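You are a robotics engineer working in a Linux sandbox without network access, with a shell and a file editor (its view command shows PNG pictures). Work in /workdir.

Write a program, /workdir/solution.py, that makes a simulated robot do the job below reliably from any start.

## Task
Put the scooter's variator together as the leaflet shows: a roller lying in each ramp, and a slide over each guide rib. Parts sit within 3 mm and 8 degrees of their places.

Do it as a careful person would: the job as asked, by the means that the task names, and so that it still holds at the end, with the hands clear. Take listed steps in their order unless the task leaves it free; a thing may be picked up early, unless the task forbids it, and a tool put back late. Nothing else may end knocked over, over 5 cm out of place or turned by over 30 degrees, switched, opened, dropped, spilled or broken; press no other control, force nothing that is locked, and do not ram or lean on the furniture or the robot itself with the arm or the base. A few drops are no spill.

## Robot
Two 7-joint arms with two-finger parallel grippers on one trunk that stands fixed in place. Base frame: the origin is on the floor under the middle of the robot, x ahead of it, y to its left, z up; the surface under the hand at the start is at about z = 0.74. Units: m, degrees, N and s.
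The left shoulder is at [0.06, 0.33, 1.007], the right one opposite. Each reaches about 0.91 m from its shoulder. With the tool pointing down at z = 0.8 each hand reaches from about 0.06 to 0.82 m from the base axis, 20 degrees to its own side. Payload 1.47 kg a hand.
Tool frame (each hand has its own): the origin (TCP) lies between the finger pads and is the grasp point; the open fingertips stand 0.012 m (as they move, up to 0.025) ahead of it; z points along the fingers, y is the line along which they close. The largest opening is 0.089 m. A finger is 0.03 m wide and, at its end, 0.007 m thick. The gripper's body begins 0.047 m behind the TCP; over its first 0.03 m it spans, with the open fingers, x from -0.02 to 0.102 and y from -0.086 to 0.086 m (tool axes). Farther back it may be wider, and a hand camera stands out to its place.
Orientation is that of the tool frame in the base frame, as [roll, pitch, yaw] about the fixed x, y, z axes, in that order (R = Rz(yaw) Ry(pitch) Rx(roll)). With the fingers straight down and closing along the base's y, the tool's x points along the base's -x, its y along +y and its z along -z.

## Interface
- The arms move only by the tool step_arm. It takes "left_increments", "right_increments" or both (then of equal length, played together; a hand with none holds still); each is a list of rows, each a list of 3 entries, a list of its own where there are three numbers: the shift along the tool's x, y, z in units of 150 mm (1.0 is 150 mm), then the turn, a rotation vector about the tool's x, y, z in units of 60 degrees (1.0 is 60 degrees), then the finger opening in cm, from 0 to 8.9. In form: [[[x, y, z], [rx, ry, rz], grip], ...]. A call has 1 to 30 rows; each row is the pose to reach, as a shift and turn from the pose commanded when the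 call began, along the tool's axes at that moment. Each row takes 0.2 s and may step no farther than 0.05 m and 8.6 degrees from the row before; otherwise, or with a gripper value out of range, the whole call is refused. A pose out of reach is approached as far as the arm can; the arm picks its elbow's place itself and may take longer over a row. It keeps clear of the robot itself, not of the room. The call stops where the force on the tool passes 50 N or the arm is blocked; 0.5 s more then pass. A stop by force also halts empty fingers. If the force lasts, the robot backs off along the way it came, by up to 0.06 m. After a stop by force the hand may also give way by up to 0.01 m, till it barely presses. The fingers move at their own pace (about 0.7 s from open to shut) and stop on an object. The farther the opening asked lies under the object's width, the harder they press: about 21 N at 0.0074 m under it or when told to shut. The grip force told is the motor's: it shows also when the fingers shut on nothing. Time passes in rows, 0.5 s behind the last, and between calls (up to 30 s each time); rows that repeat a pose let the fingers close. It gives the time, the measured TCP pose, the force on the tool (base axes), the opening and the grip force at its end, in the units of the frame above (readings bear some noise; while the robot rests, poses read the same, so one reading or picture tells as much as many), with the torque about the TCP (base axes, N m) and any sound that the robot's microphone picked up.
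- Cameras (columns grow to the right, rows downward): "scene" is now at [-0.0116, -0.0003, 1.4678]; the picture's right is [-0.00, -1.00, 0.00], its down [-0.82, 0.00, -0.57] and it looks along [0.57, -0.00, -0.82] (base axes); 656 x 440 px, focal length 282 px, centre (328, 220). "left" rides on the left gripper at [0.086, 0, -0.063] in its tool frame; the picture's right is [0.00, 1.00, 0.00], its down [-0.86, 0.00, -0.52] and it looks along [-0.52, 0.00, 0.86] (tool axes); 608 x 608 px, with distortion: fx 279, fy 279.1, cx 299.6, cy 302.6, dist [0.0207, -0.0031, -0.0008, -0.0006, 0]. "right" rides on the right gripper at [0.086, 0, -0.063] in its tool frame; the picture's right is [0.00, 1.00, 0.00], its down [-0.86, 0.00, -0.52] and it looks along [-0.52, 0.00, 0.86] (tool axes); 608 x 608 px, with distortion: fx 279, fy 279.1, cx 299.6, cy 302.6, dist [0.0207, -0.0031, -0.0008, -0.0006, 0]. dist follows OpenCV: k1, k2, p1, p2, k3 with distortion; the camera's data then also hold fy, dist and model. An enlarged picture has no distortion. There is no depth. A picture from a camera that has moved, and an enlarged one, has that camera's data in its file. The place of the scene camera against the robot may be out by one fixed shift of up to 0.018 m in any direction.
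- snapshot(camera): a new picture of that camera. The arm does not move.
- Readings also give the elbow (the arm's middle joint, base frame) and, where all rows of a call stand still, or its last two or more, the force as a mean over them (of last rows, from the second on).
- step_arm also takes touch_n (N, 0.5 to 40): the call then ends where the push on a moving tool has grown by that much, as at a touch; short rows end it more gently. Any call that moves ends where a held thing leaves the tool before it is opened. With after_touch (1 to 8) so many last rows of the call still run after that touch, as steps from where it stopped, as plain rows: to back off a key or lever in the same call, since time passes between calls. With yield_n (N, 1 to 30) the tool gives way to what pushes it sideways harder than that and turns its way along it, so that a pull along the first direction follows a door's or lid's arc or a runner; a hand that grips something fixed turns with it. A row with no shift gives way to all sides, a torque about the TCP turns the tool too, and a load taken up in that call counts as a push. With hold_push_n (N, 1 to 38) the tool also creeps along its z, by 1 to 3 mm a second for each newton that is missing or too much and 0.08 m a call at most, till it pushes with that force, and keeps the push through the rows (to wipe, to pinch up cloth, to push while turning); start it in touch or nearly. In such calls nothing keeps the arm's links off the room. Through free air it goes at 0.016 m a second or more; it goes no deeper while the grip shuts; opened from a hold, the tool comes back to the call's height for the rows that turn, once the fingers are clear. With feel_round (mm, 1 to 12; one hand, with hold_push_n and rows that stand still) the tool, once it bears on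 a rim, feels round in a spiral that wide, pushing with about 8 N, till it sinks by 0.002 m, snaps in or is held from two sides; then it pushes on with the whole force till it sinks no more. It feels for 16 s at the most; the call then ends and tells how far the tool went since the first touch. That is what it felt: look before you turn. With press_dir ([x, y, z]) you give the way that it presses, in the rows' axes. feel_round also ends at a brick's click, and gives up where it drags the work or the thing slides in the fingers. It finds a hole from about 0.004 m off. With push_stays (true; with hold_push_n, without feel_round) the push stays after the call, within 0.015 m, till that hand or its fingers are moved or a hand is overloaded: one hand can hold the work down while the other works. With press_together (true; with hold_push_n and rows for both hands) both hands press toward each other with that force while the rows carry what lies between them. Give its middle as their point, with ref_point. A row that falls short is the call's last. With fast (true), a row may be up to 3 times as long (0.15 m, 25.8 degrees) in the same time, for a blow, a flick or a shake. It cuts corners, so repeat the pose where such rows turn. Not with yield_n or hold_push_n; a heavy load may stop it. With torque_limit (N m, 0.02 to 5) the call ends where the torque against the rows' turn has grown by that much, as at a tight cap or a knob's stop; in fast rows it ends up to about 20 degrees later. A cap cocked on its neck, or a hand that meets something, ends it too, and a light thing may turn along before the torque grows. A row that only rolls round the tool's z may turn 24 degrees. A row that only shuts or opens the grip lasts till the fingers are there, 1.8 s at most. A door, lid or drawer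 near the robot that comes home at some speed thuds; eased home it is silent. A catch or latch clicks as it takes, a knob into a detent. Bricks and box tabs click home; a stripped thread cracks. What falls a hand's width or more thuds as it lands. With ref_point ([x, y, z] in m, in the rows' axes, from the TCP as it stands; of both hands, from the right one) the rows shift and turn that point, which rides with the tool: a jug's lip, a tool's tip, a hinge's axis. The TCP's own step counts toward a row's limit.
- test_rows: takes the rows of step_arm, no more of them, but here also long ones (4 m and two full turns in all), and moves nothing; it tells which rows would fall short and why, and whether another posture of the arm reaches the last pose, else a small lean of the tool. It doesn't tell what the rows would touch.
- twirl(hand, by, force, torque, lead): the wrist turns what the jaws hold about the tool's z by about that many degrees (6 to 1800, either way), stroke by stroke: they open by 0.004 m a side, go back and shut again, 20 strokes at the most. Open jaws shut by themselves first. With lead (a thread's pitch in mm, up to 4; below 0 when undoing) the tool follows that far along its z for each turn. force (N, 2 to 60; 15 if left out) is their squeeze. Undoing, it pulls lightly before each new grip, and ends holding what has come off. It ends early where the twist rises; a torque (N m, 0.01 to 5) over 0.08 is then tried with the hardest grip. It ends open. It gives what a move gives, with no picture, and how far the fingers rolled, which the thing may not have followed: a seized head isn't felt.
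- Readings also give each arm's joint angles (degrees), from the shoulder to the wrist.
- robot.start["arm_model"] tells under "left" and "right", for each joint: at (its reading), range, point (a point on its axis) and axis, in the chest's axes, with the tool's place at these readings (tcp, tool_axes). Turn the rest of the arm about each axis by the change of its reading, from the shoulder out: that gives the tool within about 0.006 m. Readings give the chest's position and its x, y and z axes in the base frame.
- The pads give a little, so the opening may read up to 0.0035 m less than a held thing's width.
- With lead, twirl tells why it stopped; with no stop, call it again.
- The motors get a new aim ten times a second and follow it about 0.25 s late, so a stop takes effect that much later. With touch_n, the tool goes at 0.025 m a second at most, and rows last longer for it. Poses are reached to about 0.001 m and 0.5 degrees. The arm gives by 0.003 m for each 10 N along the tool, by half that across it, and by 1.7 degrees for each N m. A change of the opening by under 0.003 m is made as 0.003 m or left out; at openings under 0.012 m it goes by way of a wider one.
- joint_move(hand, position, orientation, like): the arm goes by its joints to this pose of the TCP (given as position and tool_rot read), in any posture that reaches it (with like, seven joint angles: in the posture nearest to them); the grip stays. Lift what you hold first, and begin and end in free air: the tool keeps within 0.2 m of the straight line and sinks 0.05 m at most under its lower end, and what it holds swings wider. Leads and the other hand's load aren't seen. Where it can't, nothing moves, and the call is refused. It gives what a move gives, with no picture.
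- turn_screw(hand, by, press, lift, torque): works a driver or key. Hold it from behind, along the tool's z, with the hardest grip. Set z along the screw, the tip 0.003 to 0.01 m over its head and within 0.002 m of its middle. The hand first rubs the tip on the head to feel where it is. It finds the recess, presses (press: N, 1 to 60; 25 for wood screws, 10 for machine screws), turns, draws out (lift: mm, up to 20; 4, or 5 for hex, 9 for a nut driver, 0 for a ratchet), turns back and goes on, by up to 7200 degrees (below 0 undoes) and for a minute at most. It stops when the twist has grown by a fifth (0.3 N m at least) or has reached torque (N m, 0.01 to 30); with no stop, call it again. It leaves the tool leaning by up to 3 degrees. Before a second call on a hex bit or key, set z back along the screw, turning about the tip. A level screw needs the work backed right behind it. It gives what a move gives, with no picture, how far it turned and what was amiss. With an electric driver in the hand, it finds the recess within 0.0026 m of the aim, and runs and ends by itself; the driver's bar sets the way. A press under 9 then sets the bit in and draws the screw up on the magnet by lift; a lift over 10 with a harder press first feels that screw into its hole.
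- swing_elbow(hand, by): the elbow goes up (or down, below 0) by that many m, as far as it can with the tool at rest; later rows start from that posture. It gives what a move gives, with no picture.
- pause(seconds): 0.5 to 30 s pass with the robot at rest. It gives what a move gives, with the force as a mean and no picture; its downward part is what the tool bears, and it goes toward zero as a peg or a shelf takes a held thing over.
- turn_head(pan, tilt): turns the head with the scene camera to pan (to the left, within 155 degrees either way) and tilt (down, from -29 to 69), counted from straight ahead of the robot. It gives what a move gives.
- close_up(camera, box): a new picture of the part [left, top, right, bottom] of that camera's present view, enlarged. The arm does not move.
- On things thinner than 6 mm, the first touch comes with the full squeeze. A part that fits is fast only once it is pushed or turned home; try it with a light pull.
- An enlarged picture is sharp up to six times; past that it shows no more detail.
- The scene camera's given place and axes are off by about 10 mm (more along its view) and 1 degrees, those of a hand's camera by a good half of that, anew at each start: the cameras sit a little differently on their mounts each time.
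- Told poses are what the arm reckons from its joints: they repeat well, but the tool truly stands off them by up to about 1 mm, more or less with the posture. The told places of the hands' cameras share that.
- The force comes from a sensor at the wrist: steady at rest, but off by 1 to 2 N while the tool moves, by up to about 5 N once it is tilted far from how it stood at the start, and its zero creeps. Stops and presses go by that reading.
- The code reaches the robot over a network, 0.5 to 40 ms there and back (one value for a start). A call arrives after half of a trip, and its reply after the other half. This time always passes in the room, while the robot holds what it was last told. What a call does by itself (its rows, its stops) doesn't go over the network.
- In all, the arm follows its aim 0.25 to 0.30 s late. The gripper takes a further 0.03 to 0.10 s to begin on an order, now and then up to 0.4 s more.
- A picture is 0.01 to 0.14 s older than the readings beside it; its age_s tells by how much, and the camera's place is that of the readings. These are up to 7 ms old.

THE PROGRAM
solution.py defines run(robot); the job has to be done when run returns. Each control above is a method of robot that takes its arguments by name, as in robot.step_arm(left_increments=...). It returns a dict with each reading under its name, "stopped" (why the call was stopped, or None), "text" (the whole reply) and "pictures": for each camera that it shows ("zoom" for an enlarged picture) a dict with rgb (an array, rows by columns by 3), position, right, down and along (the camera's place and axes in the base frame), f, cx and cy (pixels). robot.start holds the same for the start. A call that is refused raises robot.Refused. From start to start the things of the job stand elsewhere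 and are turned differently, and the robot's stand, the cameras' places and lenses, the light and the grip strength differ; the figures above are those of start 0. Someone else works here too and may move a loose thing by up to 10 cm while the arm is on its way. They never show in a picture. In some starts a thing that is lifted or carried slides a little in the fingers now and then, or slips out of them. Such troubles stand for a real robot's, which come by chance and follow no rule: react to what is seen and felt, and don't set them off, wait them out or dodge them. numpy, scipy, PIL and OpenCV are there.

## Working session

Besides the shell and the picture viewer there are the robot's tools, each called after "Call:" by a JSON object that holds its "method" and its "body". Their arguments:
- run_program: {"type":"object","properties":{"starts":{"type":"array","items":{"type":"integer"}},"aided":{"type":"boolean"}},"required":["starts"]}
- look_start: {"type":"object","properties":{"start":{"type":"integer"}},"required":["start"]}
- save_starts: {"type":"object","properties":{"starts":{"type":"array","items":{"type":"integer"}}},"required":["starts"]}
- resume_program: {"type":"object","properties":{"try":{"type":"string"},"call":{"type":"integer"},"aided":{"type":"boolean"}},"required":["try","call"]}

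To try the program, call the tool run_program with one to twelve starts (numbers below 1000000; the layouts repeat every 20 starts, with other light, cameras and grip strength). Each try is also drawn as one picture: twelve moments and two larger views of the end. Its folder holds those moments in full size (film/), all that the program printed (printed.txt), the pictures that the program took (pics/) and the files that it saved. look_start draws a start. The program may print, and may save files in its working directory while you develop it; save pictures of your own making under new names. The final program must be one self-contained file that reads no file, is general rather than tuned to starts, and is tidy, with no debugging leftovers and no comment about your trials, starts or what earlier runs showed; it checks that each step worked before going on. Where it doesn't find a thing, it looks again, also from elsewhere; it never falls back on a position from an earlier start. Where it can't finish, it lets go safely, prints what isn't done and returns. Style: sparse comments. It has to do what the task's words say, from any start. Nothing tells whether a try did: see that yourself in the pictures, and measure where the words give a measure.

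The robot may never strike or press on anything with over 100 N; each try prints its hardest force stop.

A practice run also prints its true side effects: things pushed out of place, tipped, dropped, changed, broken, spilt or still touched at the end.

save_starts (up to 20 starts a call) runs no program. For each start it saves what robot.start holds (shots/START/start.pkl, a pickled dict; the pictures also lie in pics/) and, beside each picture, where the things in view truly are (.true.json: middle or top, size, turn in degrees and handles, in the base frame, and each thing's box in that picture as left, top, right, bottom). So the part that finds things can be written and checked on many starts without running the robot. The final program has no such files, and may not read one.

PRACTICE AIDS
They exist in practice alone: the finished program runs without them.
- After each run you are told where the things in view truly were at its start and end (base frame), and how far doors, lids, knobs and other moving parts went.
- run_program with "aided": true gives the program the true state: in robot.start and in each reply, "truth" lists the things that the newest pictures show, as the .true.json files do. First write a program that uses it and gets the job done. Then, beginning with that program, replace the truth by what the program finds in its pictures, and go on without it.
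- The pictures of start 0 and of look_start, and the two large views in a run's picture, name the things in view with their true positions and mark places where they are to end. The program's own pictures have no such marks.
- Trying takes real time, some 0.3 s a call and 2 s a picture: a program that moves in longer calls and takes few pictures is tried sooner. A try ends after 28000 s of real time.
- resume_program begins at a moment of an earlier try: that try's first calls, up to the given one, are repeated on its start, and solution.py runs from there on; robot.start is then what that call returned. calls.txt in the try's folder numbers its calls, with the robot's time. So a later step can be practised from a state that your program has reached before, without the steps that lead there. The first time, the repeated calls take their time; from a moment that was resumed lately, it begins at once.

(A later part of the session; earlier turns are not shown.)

Call:
{"method": "run_program", "body": {"starts": [86,85,67,71,72,73,79,82,84,98,95,89]}}

```text
start 86: the program ran to its end; ended at 95 s after 41 calls; force stops 0; side effects: none; picture: runs/034_start86/film.png
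truly, at the start (base frame, m): green roller middle [0.762, 0.293, 0.749], turned 74.0 degrees; green roller middle [0.498, 0.254, 0.758], turned 100.0 degrees; green roller middle [0.487, 0.036, 0.749], turned 11.0 degrees; green roller middle [0.506, -0.025, 0.749], turned -102.0 degrees; green roller middle [0.698, 0.303, 0.749], turned 139.0 degrees; green roller middle [0.604, 0.007, 0.757], turned -76.0 degrees; steel sleeve middle [0.459, -0.19, 0.752], turned -87.0 degrees; ramp plate middle [0.694, -0.014, 0.759], turned -17.0 degrees; white slide middle [0.56, -0.3, 0.748], turned -95.0 degrees; white slide middle [0.57, 0.059, 0.756], turned 120.0 degrees; white slide middle [0.529, 0.02, 0.748], turned -145.0 degrees; roller board middle [0.554, 0.279, 0.746], turned -78.0 degrees; slide board middle [0.607, -0.147, 0.748], turned -86.0 degrees; orange lead middle [0.519, -0.342, 0.742]; orange plug middle [0.629, -0.318, 0.746], turned -90.0 degrees; orange plug middle [0.629, -0.366, 0.746], turned -90.0 degrees
truly, at the end (base frame, m): green roller middle [0.762, 0.293, 0.749], turned 74.0 degrees; green roller middle [0.498, 0.254, 0.758], turned 100.0 degrees; green roller middle [0.487, 0.036, 0.749], turned 11.0 degrees; green roller middle [0.506, -0.025, 0.749], turned -102.0 degrees; green roller middle [0.698, 0.303, 0.749], turned 139.0 degrees; green roller middle [0.604, 0.007, 0.757], turned -76.0 degrees; steel sleeve middle [0.459, -0.19, 0.752], turned -87.0 degrees; ramp plate middle [0.694, -0.014, 0.759], turned -17.0 degrees; white slide middle [0.57, 0.059, 0.756], turned 120.0 degrees; white slide middle [0.529, 0.02, 0.748], turned -145.0 degrees; perished brown damper middle [0.517, 0.605, 0.753], turned -20.0 degrees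; yellow lead middle [0.519, -0.458, 0.742]; orange lead middle [0.519, -0.342, 0.742]
Not done, as the right hand's camera does not find the housing. Not in place: 1 x sleeve, 6 x roller, 1 x ramp plate, 3 x slide.
calls 41 cpu 24 seated 0 {}

start 85: the program ran to its end; ended at 556 s after 295 calls; force stops 0; side effects: none; picture: runs/034_start85/film.png
truly, at the start (base frame, m): green roller middle [0.394, 0.132, 0.758], turned -97.0 degrees; green roller middle [0.575, 0.077, 0.749], turned -131.0 degrees; green roller middle [0.35, 0.075, 0.749], turned 105.0 degrees; green roller middle [0.508, 0.297, 0.749], turned -12.0 degrees; green roller middle [0.375, -0.009, 0.749], turned 91.0 degrees; green roller middle [0.596, -0.097, 0.749], turned 146.0 degrees; steel sleeve middle [0.3, -0.344, 0.759], turned 15.0 degrees; ramp plate middle [0.522, -0.262, 0.763], turned -23.0 degrees; white slide middle [0.414, -0.366, 0.748], turned -51.0 degrees; white slide middle [0.523, 0.026, 0.756], turned -100.0 degrees; white slide middle [0.514, -0.095, 0.756], turned -75.0 degrees; slide board middle [0.445, -0.222, 0.748], turned -93.0 degrees; orange lead middle [0.369, -0.442, 0.742]; roller board middle [0.474, 0.192, 0.746], turned -97.0 degrees; orange plug middle [0.479, -0.418, 0.746], turned -90.0 degrees; orange plug middle [0.479, -0.466, 0.746], turned -90.0 degrees
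truly, at the end (base frame, m): green roller middle [0.474, -0.013, 0.779], turned -59.0 degrees; green roller middle [0.512, -0.034, 0.779], turned -180.0 degrees; green roller middle [0.462, -0.035, 0.779], turned 0.0 degrees; green roller middle [0.5, -0.012, 0.779], turned 59.0 degrees; green roller middle [0.474, -0.057, 0.779], turned 59.0 degrees; green roller middle [0.5, -0.057, 0.779], turned 121.0 degrees; ramp plate middle [0.487, -0.035, 0.795], turned 30.0 degrees; white slide middle [0.487, -0.074, 0.794], turned -90.0 degrees; white slide middle [0.521, -0.015, 0.794], turned 30.0 degrees; white slide middle [0.452, -0.015, 0.794], turned 150.0 degrees; dust cover middle [0.487, 0.705, 0.867], turned -90.0 degrees; perished brown damper middle [0.367, 0.505, 0.753], turned -20.0 degrees; yellow lead middle [0.369, -0.558, 0.742]; sprocket carrier middle [0.487, 0.705, 0.836], turned -90.0 degrees; orange lead middle [0.369, -0.442, 0.742]; yellow plug middle [0.479, -0.582, 0.746], turned -90.0 degrees
calls 295 cpu 117 seated 11 {'slip': 1}

start 67: the program ran to its end; ended at 509 s after 272 calls; force stops 0; side effects: none; picture: runs/034_start67/film.png
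truly, at the start (base frame, m): green roller middle [0.388, 0.028, 0.749], turned 114.0 degrees; green roller middle [0.426, 0.086, 0.749], turned -8.0 degrees; green roller middle [0.626, 0.219, 0.749], turned -55.0 degrees; green roller middle [0.459, 0.229, 0.758], turned 16.0 degrees; green roller middle [0.622, -0.001, 0.749], turned -89.0 degrees; green roller middle [0.513, 0.089, 0.757], turned -93.0 degrees; steel sleeve middle [0.33, -0.013, 0.759], turned -176.0 degrees; ramp plate middle [0.548, -0.165, 0.761], turned -120.0 degrees; white slide middle [0.429, -0.042, 0.748], turned 37.0 degrees; white slide middle [0.462, -0.137, 0.757], turned 1.0 degrees; white slide middle [0.346, 0.044, 0.748], turned 67.0 degrees; roller board middle [0.498, 0.235, 0.746], turned -90.0 degrees; slide board middle [0.503, -0.212, 0.748], turned -91.0 degrees; leaflet middle [0.769, 0.049, 0.873], turned -93.0 degrees
truly, at the end (base frame, m): green roller middle [0.524, 0.037, 0.779], turned 120.0 degrees; green roller middle [0.512, 0.015, 0.779], turned 0.0 degrees; green roller middle [0.562, 0.015, 0.779], turned 0.0 degrees; green roller middle [0.55, 0.037, 0.779], turned 60.0 degrees; green roller middle [0.55, -0.007, 0.779], turned 120.0 degrees; green roller middle [0.524, -0.007, 0.779], turned -124.0 degrees; steel sleeve middle [0.537, 0.015, 0.769], turned 166.0 degrees; ramp plate middle [0.537, 0.015, 0.795], turned -90.0 degrees; white slide middle [0.502, 0.035, 0.794], turned 150.0 degrees; white slide middle [0.537, -0.025, 0.794], turned -91.0 degrees; white slide middle [0.572, 0.035, 0.794], turned 30.0 degrees; perished brown damper middle [0.417, 0.555, 0.753], turned -20.0 degrees; yellow lead middle [0.419, -0.508, 0.742]; dust cover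 middle [0.537, 0.755, 0.867], turned -90.0 degrees; orange lead middle [0.419, -0.392, 0.742]; sprocket carrier middle [0.537, 0.755, 0.836], turned -90.0 degrees
calls 272 cpu 93 seated 11 {}

start 71: the program ran to its end; ended at 499 s after 257 calls; force stops 0; side effects: none; picture: runs/034_start71/film.png
truly, at the start (base frame, m): green roller middle [0.671, 0.151, 0.749], turned 92.0 degrees; green roller middle [0.567, 0.373, 0.749], turned -43.0 degrees; green roller middle [0.47, 0.091, 0.749], turned 71.0 degrees; green roller middle [0.457, 0.024, 0.749], turned 83.0 degrees; green roller middle [0.435, 0.086, 0.749], turned 95.0 degrees; green roller middle [0.377, -0.077, 0.749], turned 5.0 degrees; steel sleeve middle [0.475, -0.079, 0.759], turned 122.0 degrees; ramp plate middle [0.573, -0.196, 0.763], turned -11.0 degrees; white slide middle [0.389, -0.277, 0.748], turned 157.0 degrees; white slide middle [0.527, -0.278, 0.757], turned -20.0 degrees; white slide middle [0.385, -0.159, 0.748], turned -171.0 degrees; slide board middle [0.55, -0.204, 0.748], turned -92.0 degrees; orange lead middle [0.469, -0.392, 0.742]; orange plug middle [0.579, -0.368, 0.746], turned -90.0 degrees; roller board middle [0.537, 0.215, 0.746], turned -90.0 degrees; orange plug middle [0.579, -0.416, 0.746], turned -90.0 degrees
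truly, at the end (base frame, m): green roller middle [0.6, 0.037, 0.779], turned 59.0 degrees; green roller middle [0.613, 0.015, 0.779], turned -180.0 degrees; green roller middle [0.6, -0.007, 0.779], turned 119.0 degrees; green roller middle [0.574, -0.007, 0.779], turned 57.0 degrees; green roller middle [0.574, 0.037, 0.779], turned 121.0 degrees; green roller middle [0.561, 0.015, 0.779], turned 1.0 degrees; steel sleeve middle [0.587, 0.015, 0.769], turned 115.0 degrees; ramp plate middle [0.587, 0.015, 0.795], turned 30.0 degrees; white slide middle [0.552, 0.035, 0.794], turned 150.0 degrees; white slide middle [0.622, 0.036, 0.794], turned 30.0 degrees; white slide middle [0.587, -0.025, 0.794], turned -90.0 degrees; perished brown damper middle [0.467, 0.555, 0.753], turned -20.0 degrees; yellow lead middle [0.469, -0.508, 0.742]; orange lead middle [0.469, -0.392, 0.742]; dust cover middle [0.587, 0.755, 0.867], turned -90.0 degrees; sprocket carrier middle [0.587, 0.755, 0.836], turned -90.0 degrees
calls 257 cpu 113 seated 11 {'a sleeve is no longer where it was.': 1}

start 72: the program ran to its end; ended at 521 s after 272 calls; force stops 0; side effects: none; picture: runs/034_start72/film.png
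truly, at the start (base frame, m): green roller middle [0.353, 0.004, 0.749], turned -162.0 degrees; green roller middle [0.636, 0.249, 0.749], turned 92.0 degrees; green roller middle [0.386, 0.118, 0.747], turned -24.0 degrees; green roller middle [0.294, 0.177, 0.749], turned -99.0 degrees; green roller middle [0.269, 0.114, 0.749], turned 21.0 degrees; green roller middle [0.355, -0.04, 0.749], turned 25.0 degrees; steel sleeve middle [0.512, -0.065, 0.767], turned 34.0 degrees; ramp plate middle [0.417, -0.329, 0.749], turned -132.0 degrees; white slide middle [0.374, 0.209, 0.757], turned -141.0 degrees; white slide middle [0.334, 0.085, 0.748], turned 102.0 degrees; white slide middle [0.301, -0.034, 0.748], turned 104.0 degrees; slide board middle [0.449, -0.199, 0.748], turned -85.0 degrees; leaflet middle [0.712, -0.083, 0.873], turned -88.0 degrees; roller board middle [0.454, 0.211, 0.746], turned -89.0 degrees; orange plug middle [0.479, -0.369, 0.748], turned -90.0 degrees; orange lead middle [0.369, -0.392, 0.742]
truly, at the end (base frame, m): green roller middle [0.474, -0.007, 0.779], turned -123.0 degrees; green roller middle [0.513, 0.015, 0.779], turned 180.0 degrees; green roller middle [0.5, 0.037, 0.779], turned 58.0 degrees; green roller middle [0.5, -0.007, 0.779], turned -63.0 degrees; green roller middle [0.474, 0.037, 0.779], turned 119.0 degrees; green roller middle [0.461, 0.015, 0.779], turned 0.0 degrees; steel sleeve middle [0.487, 0.015, 0.769], turned 49.0 degrees; ramp plate middle [0.487, 0.015, 0.795], turned -90.0 degrees; white slide middle [0.487, -0.025, 0.794], turned -90.0 degrees; white slide middle [0.522, 0.035, 0.794], turned 30.0 degrees; white slide middle [0.452, 0.035, 0.794], turned 150.0 degrees; perished brown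 damper middle [0.367, 0.555, 0.753], turned -20.0 degrees; yellow lead middle [0.369, -0.508, 0.742]; dust cover middle [0.487, 0.755, 0.867], turned -90.0 degrees; sprocket carrier middle [0.487, 0.755, 0.836], turned -90.0 degrees; orange lead middle [0.369, -0.392, 0.742]
calls 272 cpu 100 seated 11 {}

start 73: the program ran to its end; ended at 506 s after 277 calls; force stops 0; side effects: none; picture: runs/034_start73/film.png
truly, at the start (base frame, m): green roller middle [0.265, -0.083, 0.749], turned -178.0 degrees; green roller middle [0.269, -0.007, 0.749], turned -57.0 degrees; green roller middle [0.452, 0.297, 0.749], turned -153.0 degrees; green roller middle [0.534, 0.079, 0.749], turned -136.0 degrees; green roller middle [0.271, 0.026, 0.749], turned -171.0 degrees; green roller middle [0.607, 0.194, 0.749], turned 80.0 degrees; steel sleeve middle [0.228, -0.231, 0.759], turned 124.0 degrees; ramp plate middle [0.505, -0.24, 0.759], turned 170.0 degrees; white slide middle [0.322, -0.069, 0.748], turned 107.0 degrees; white slide middle [0.397, -0.092, 0.756], turned -74.0 degrees; white slide middle [0.32, -0.109, 0.748], turned -96.0 degrees; slide board middle [0.389, -0.234, 0.748], turned -85.0 degrees; roller board middle [0.387, 0.165, 0.746], turned -90.0 degrees; leaflet middle [0.673, -0.099, 0.873], turned -89.0 degrees; orange plug middle [0.429, -0.418, 0.746], turned -90.0 degrees; orange lead middle [0.319, -0.442, 0.742]
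truly, at the end (base frame, m): green roller middle [0.424, -0.057, 0.779], turned -119.0 degrees; green roller middle [0.424, -0.012, 0.779], turned -61.0 degrees; green roller middle [0.45, -0.013, 0.779], turned -121.0 degrees; green roller middle [0.463, -0.035, 0.779], turned 179.0 degrees; green roller middle [0.411, -0.035, 0.779], turned -180.0 degrees; green roller middle [0.45, -0.057, 0.779], turned 121.0 degrees; ramp plate middle [0.437, -0.034, 0.795], turned 150.0 degrees; white slide middle [0.402, -0.014, 0.794], turned 150.0 degrees; white slide middle [0.472, -0.015, 0.794], turned 30.0 degrees; white slide middle [0.437, -0.074, 0.794], turned -91.0 degrees; dust cover middle [0.437, 0.705, 0.867], turned -90.0 degrees; sprocket carrier middle [0.437, 0.705, 0.836], turned -90.0 degrees; perished brown damper middle [0.317, 0.505, 0.753], turned -20.0 degrees; yellow lead middle [0.319, -0.558, 0.742]; orange lead middle [0.319, -0.442, 0.742]; yellow plug middle [0.429, -0.582, 0.746], turned -90.0 degrees
calls 277 cpu 88 seated 11 {}

start 79: the program ran to its end; ended at 2336 s after 864 calls; force stops 0; side effects: none; picture: runs/034_start79/film.png
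truly, at the start (base frame, m): green roller middle [0.491, 0.257, 0.749], turned -180.0 degrees; green roller middle [0.484, 0.173, 0.758], turned -26.0 degrees; green roller middle [0.447, 0.315, 0.749], turned -52.0 degrees; green roller middle [0.312, 0.039, 0.749], turned -121.0 degrees; green roller middle [0.379, 0.272, 0.749], turned -43.0 degrees; green roller middle [0.28, -0.116, 0.749], turned -112.0 degrees; steel sleeve middle [0.399, -0.355, 0.759], turned -66.0 degrees; ramp plate middle [0.366, -0.05, 0.747], turned 67.0 degrees; white slide middle [0.394, -0.126, 0.746], turned -176.0 degrees; white slide middle [0.572, -0.016, 0.748], turned -140.0 degrees; white slide middle [0.396, -0.248, 0.757], turned 171.0 degrees; roller board middle [0.447, 0.148, 0.746], turned -91.0 degrees; slide board middle [0.454, -0.227, 0.748], turned -86.0 degrees; leaflet middle [0.712, -0.021, 0.873], turned -89.0 degrees; yellow scrap tray middle [0.527, 0.455, 0.757], turned -90.0 degrees
truly, at the end (base frame, m): green roller middle [0.512, -0.035, 0.779], turned 180.0 degrees; green roller middle [0.474, -0.013, 0.779], turned -59.0 degrees; green roller middle [0.5, -0.013, 0.779], turned 59.0 degrees; green roller middle [0.462, -0.035, 0.779], turned -180.0 degrees; green roller middle [0.147, 0.147, 0.053], turned 87.0 degrees; green roller middle [0.474, -0.057, 0.779], turned -120.0 degrees; steel sleeve middle [0.487, -0.035, 0.769], turned -31.0 degrees; ramp plate middle [0.366, -0.05, 0.747], turned 67.0 degrees; white slide middle [0.394, -0.126, 0.746], turned -176.0 degrees; white slide middle [0.572, -0.016, 0.748], turned -140.0 degrees; white slide middle [0.396, -0.248, 0.757], turned 171.0 degrees; dust cover middle [0.487, 0.705,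 0.867], turned -90.0 degrees; perished brown damper middle [0.367, 0.505, 0.753], turned -20.0 degrees; yellow lead middle [0.369, -0.558, 0.742]; sprocket carrier middle [0.487, 0.705, 0.836], turned -90.0 degrees; orange lead middle [0.369, -0.442, 0.742]
Not done, as a roller is not to be found. Not in place: 1 x roller, 1 x ramp plate, 3 x slide.
calls 864 cpu 595 seated 6 {'slip': 1, 'a roller is not to be found.': 13}

start 82: the program ran to its end; ended at 546 s after 291 calls; force stops 0; side effects: none; picture: runs/034_start82/film.png
truly, at the start (base frame, m): green roller middle [0.584, 0.294, 0.758], turned -60.0 degrees; green roller middle [0.602, 0.31, 0.759], turned -153.0 degrees; green roller middle [0.637, 0.398, 0.749], turned 173.0 degrees; green roller middle [0.475, 0.103, 0.749], turned 66.0 degrees; green roller middle [0.483, 0.398, 0.749], turned 60.0 degrees; green roller middle [0.628, 0.216, 0.758], turned -59.0 degrees; steel sleeve middle [0.386, -0.089, 0.759], turned -9.0 degrees; ramp plate middle [0.641, -0.024, 0.757], turned -153.0 degrees; white slide middle [0.468, 0.157, 0.748], turned 165.0 degrees; white slide middle [0.516, -0.175, 0.757], turned 130.0 degrees; white slide middle [0.713, -0.175, 0.748], turned -113.0 degrees; roller board middle [0.537, 0.278, 0.746], turned -93.0 degrees; slide board middle [0.559, -0.171, 0.748], turned -80.0 degrees; perished brown damper middle [0.467, 0.605, 0.753], turned -20.0 degrees; yellow scrap tray middle [0.627, 0.555, 0.757], turned -90.0 degrees; leaflet middle [0.823, 0.095, 0.873], turned -89.0 degrees
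truly, at the end (base frame, m): green roller middle [0.612, 0.065, 0.779], turned 0.0 degrees; green roller middle [0.574, 0.087, 0.779], turned -60.0 degrees; green roller middle [0.6, 0.043, 0.779], turned 120.0 degrees; green roller middle [0.562, 0.065, 0.779], turned 0.0 degrees; green roller middle [0.6, 0.088, 0.779], turned 60.0 degrees; green roller middle [0.574, 0.043, 0.779], turned -121.0 degrees; ramp plate middle [0.587, 0.065, 0.795], turned -90.0 degrees; white slide middle [0.553, 0.085, 0.794], turned 150.0 degrees; white slide middle [0.587, 0.025, 0.794], turned -89.0 degrees; white slide middle [0.622, 0.085, 0.794], turned 30.0 degrees; perished brown damper middle [0.467, 0.605, 0.753], turned -20.0 degrees; yellow lead middle [0.469, -0.458, 0.742]; orange lead middle [0.469, -0.342, 0.742]; white plug middle [0.579, -0.55, 0.746], turned -90.0 degrees; dust cover middle [0.587, 0.805, 0.867], turned -90.0 degrees; yellow plug middle [0.579, -0.482, 0.746], turned -90.0 degrees
calls 291 cpu 92 seated 11 {}

start 84: the program ran to its end; ended at 510 s after 272 calls; force stops 0; side effects: none; picture: runs/034_start84/film.png
truly, at the start (base frame, m): green roller middle [0.73, 0.162, 0.749], turned -38.0 degrees; green roller middle [0.512, -0.008, 0.749], turned -177.0 degrees; green roller middle [0.75, 0.272, 0.749], turned 45.0 degrees; green roller middle [0.524, 0.108, 0.749], turned -119.0 degrees; green roller middle [0.674, 0.009, 0.757], turned 64.0 degrees; green roller middle [0.756, 0.345, 0.749], turned 7.0 degrees; steel sleeve middle [0.545, -0.272, 0.759], turned 83.0 degrees; ramp plate middle [0.724, -0.153, 0.756], turned -179.0 degrees; white slide middle [0.672, 0.119, 0.756], turned 40.0 degrees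; white slide middle [0.42, -0.164, 0.748], turned -108.0 degrees; white slide middle [0.617, -0.248, 0.748], turned 141.0 degrees; slide board middle [0.587, -0.135, 0.748], turned -90.0 degrees; orange lead middle [0.519, -0.342, 0.742]; orange plug middle [0.629, -0.318, 0.746], turned -90.0 degrees; orange plug middle [0.629, -0.366, 0.746], turned -90.0 degrees; yellow lead middle [0.519, -0.458, 0.742]
truly, at the end (base frame, m): green roller middle [0.65, 0.088, 0.779], turned 60.0 degrees; green roller middle [0.611, 0.066, 0.779], turned -180.0 degrees; green roller middle [0.65, 0.043, 0.779], turned -58.0 degrees; green roller middle [0.624, 0.087, 0.779], turned -59.0 degrees; green roller middle [0.662, 0.065, 0.779], turned 0.0 degrees; steel sleeve middle [0.637, 0.065, 0.769], turned 111.0 degrees; ramp plate middle [0.637, 0.065, 0.795], turned 150.0 degrees; white slide middle [0.672, 0.085, 0.794], turned 30.0 degrees; white slide middle [0.637, 0.025, 0.794], turned -90.0 degrees; white slide middle [0.602, 0.085, 0.794], turned 150.0 degrees; perished brown damper middle [0.517, 0.605, 0.753], turned -20.0 degrees; yellow lead middle [0.519, -0.458, 0.742]
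calls 272 cpu 97 seated 11 {}

start 98: the program ran to its end; ended at 569 s after 301 calls; force stops 0; side effects: none; picture: runs/034_start98/film.png
truly, at the start (base frame, m): green roller middle [0.704, 0.096, 0.749], turned -18.0 degrees; green roller middle [0.536, -0.09, 0.749], turned 171.0 degrees; green roller middle [0.502, 0.164, 0.758], turned 19.0 degrees; green roller middle [0.581, 0.308, 0.747], turned -37.0 degrees; green roller middle [0.419, 0.137, 0.749], turned 76.0 degrees; green roller middle [0.824, 0.193, 0.749], turned -120.0 degrees; steel sleeve middle [0.62, -0.15, 0.756], turned 156.0 degrees; ramp plate middle [0.623, -0.316, 0.758], turned -15.0 degrees; white slide middle [0.666, 0.049, 0.756], turned 39.0 degrees; white slide middle [0.472, -0.058, 0.748], turned -60.0 degrees; white slide middle [0.448, -0.361, 0.748], turned 148.0 degrees; roller board middle [0.574, 0.204, 0.746], turned -111.0 degrees; slide board middle [0.581, -0.247, 0.748], turned -90.0 degrees; perished brown damper middle [0.517, 0.505, 0.753], turned -20.0 degrees; orange lead middle [0.519, -0.442, 0.742]
truly, at the end (base frame, m): green roller middle [0.662, -0.035, 0.779], turned -2.0 degrees; green roller middle [0.624, -0.057, 0.779], turned 60.0 degrees; green roller middle [0.611, -0.035, 0.779], turned 0.0 degrees; green roller middle [0.65, -0.013, 0.779], turned -120.0 degrees; green roller middle [0.624, -0.012, 0.779], turned 120.0 degrees; green roller middle [0.65, -0.057, 0.779], turned 119.0 degrees; steel sleeve middle [0.637, -0.035, 0.769], turned -158.0 degrees; ramp plate middle [0.637, -0.035, 0.795], turned 30.0 degrees; white slide middle [0.672, -0.015, 0.794], turned 30.0 degrees; white slide middle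 [0.637, -0.075, 0.794], turned -90.0 degrees; white slide middle [0.602, -0.015, 0.794], turned 150.0 degrees; perished brown damper middle [0.517, 0.505, 0.753], turned -20.0 degrees; yellow lead middle [0.519, -0.558, 0.742]; orange lead middle [0.519, -0.442, 0.742]; dust cover middle [0.637, 0.705, 0.867], turned -90.0 degrees; sprocket carrier middle [0.637, 0.705, 0.836], turned -90.0 degrees
calls 301 cpu 102 seated 11 {}

start 95: the program ran to its end; ended at 683 s after 351 calls; force stops 0; side effects: none; picture: runs/034_start95/film.png
truly, at the start (base frame, m): green roller middle [0.557, 0.16, 0.749], turned 86.0 degrees; green roller middle [0.419, 0.097, 0.758], turned -108.0 degrees; green roller middle [0.486, -0.143, 0.749], turned -122.0 degrees; green roller middle [0.411, 0.078, 0.747], turned -168.0 degrees; green roller middle [0.291, 0.161, 0.749], turned 86.0 degrees; green roller middle [0.298, 0.018, 0.749], turned 49.0 degrees; steel sleeve middle [0.358, -0.102, 0.759], turned 20.0 degrees; ramp plate middle [0.424, -0.336, 0.753], turned -65.0 degrees; white slide middle [0.576, -0.003, 0.746], turned -76.0 degrees; white slide middle [0.356, -0.051, 0.748], turned -112.0 degrees; white slide middle [0.272, -0.168, 0.748], turned 176.0 degrees; slide board middle [0.437, -0.235, 0.748], turned -90.0 degrees; roller board middle [0.437, 0.165, 0.746], turned -90.0 degrees; orange plug middle [0.479, -0.418, 0.746], turned -90.0 degrees; orange lead middle [0.369, -0.442, 0.742]; orange plug middle [0.479, -0.466, 0.746], turned -90.0 degrees
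truly, at the end (base frame, m): green roller middle [0.474, -0.057, 0.779], turned 59.0 degrees; green roller middle [0.5, -0.013, 0.779], turned 60.0 degrees; green roller middle [0.512, -0.035, 0.779], turned -179.0 degrees; green roller middle [0.5, -0.057, 0.779], turned -60.0 degrees; green roller middle [0.474, -0.013, 0.779], turned 121.0 degrees; green roller middle [0.462, -0.035, 0.779], turned 0.0 degrees; steel sleeve middle [0.487, -0.035, 0.769], turned 15.0 degrees; ramp plate middle [0.487, -0.035, 0.795], turned 30.0 degrees; white slide middle [0.522, -0.015, 0.794], turned 30.0 degrees; white slide middle [0.452, -0.015, 0.794], turned 150.0 degrees; white slide middle [0.487, -0.075, 0.794], turned -90.0 degrees; dust cover middle [0.487, 0.705, 0.867], turned -90.0 degrees; perished brown damper middle [0.367, 0.505, 0.753], turned -20.0 degrees; yellow lead middle [0.369, -0.558, 0.742]; sprocket carrier middle [0.487, 0.705, 0.836], turned -90.0 degrees; orange lead middle [0.369, -0.442, 0.742]
calls 351 cpu 124 seated 11 {'a roller is no longer where it was.': 1}

start 89: the program ran to its end; ended at 637 s after 344 calls; force stops 0; side effects: none; picture: runs/034_start89/film.png
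truly, at the start (base frame, m): green roller middle [0.496, 0.272, 0.758], turned 61.0 degrees; green roller middle [0.656, 0.316, 0.749], turned -113.0 degrees; green roller middle [0.438, 0.407, 0.758], turned 142.0 degrees; green roller middle [0.722, 0.424, 0.749], turned -164.0 degrees; green roller middle [0.484, 0.309, 0.758], turned -132.0 degrees; green roller middle [0.532, 0.231, 0.749], turned 152.0 degrees; steel sleeve middle [0.347, 0.108, 0.759], turned 144.0 degrees; ramp plate middle [0.59, -0.049, 0.76], turned 170.0 degrees; white slide middle [0.317, 0.159, 0.748], turned -158.0 degrees; white slide middle [0.435, 0.178, 0.748], turned 22.0 degrees; white slide middle [0.633, 0.151, 0.746], turned 0.0 degrees; slide board middle [0.529, -0.127, 0.748], turned -71.0 degrees; roller board middle [0.465, 0.339, 0.746], turned -87.0 degrees; leaflet middle [0.786, 0.115, 0.873], turned -90.0 degrees; orange plug middle [0.529, -0.268, 0.746], turned -90.0 degrees
truly, at the end (base frame, m): green roller middle [0.55, 0.137, 0.779], turned 61.0 degrees; green roller middle [0.524, 0.093, 0.779], turned -121.0 degrees; green roller middle [0.524, 0.138, 0.779], turned 121.0 degrees; green roller middle [0.55, 0.093, 0.779], turned -58.0 degrees; green roller middle [0.511, 0.116, 0.779], turned -180.0 degrees; green roller middle [0.562, 0.116, 0.779], turned -179.0 degrees; steel sleeve middle [0.537, 0.115, 0.769], turned 151.0 degrees; ramp plate middle [0.537, 0.115, 0.795], turned 150.0 degrees; white slide middle [0.502, 0.135, 0.794], turned 150.0 degrees; white slide middle [0.571, 0.135, 0.794], turned 30.0 degrees; white slide middle [0.537, 0.075, 0.794], turned -90.0 degrees; perished brown damper middle [0.417, 0.655, 0.753], turned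 -20.0 degrees; yellow lead middle [0.419, -0.408, 0.742]; white plug middle [0.529, -0.5, 0.746], turned -90.0 degrees; yellow plug middle [0.529, -0.432, 0.746], turned -90.0 degrees; roller board middle [0.465, 0.339, 0.746], turned -87.0 degrees
calls 344 cpu 124 seated 11 {'a roller is no longer where it was.': 1, 'slip': 1}
```

```bash
cd /workdir; ls; ls runs | tail -15; cat runs/034_start86/log.txt | head -50; cat runs/034_start86/printed.txt; ls runs/034_start86 runs/034_start86/pics
```

```text
dev
mont.py
nu.py
odd.py
pics
pre.py
runs
shots
sl.py
solution.py
start0
tr.sh
032_start70
032_start74
032_start78
034_start67
034_start71
034_start72
034_start73
034_start79
034_start82
034_start84
034_start85
034_start86
034_start89
034_start95
034_start98
[9 c8] set_opening 18 gap17.6 F[0.1, 0.4, -0.3] sq0.0
[12 c8] set_opening 70 gap70.6 F[0.1, 0.4, -0.3] sq0.2
[14 c8] calibrate True [-4.  -0.1 -1.7] [-0.4  0.5 -0. ]
[14 c9]   plan look there cost8.2 0.3s left [678.3  59.7 896.9] yaw20 tilt0 roll0
[16 c11]   plan look there cost9.3 0.4s left [669.9  92.  932.4] yaw-220 tilt30 roll0
[18 c14] measure_housing [636.3  64.  737.8] 30.0 white[182.1 170.  158.2] [162.6 150.  132.6]
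[25 c14] set_opening 18 gap18.4 F[0.3, -0.2, -0.1] sq0.2
[28 c15] set_opening 70 gap69.8 F[0.2, 0.0, 0.0] sq0.0
[30 c15] calibrate True [ 3.8 -1.2 -5.4] [ 0.6  0.3 -0.2]
[30 c15]   plan look there cost8.9 0.4s right [692.4  28.8 892.4] yaw-100 tilt30 roll0
[32 c18]   plan look there cost9.5 0.3s right [642.   88.2 882.2] yaw-20 tilt-20 roll0
[34 c21]   plan look there cost10.6 0.3s right [668.7  14.5 882.2] yaw60 tilt-20 roll0
[38 c24] TROUBLE the right hand's camera does not find the housing
Not done, as the right hand's camera does not find the housing. Not in place: 1 x sleeve, 6 x roller, 1 x ramp plate, 3 x slide.
calls 41 cpu 24 seated 0 {}
runs/034_start86:
calls.txt
film
film.png
log.txt
pics
printed.txt
solution.py

runs/034_start86/pics:
000_left.json
000_left.png
000_right.json
000_right.png
000_scene.json
000_scene.png
005_scene.json
005_scene.png
006_zoom.json
006_zoom.png
014_zoom.json
014_zoom.png
017_zoom.json
017_zoom.png
020_zoom.json
020_zoom.png
023_zoom.json
023_zoom.png
034_zoom.json
034_zoom.png
038_zoom.json
038_zoom.png
041_zoom.json
041_zoom.png
044_zoom.json
044_zoom.png
050_zoom.json
050_zoom.png
```

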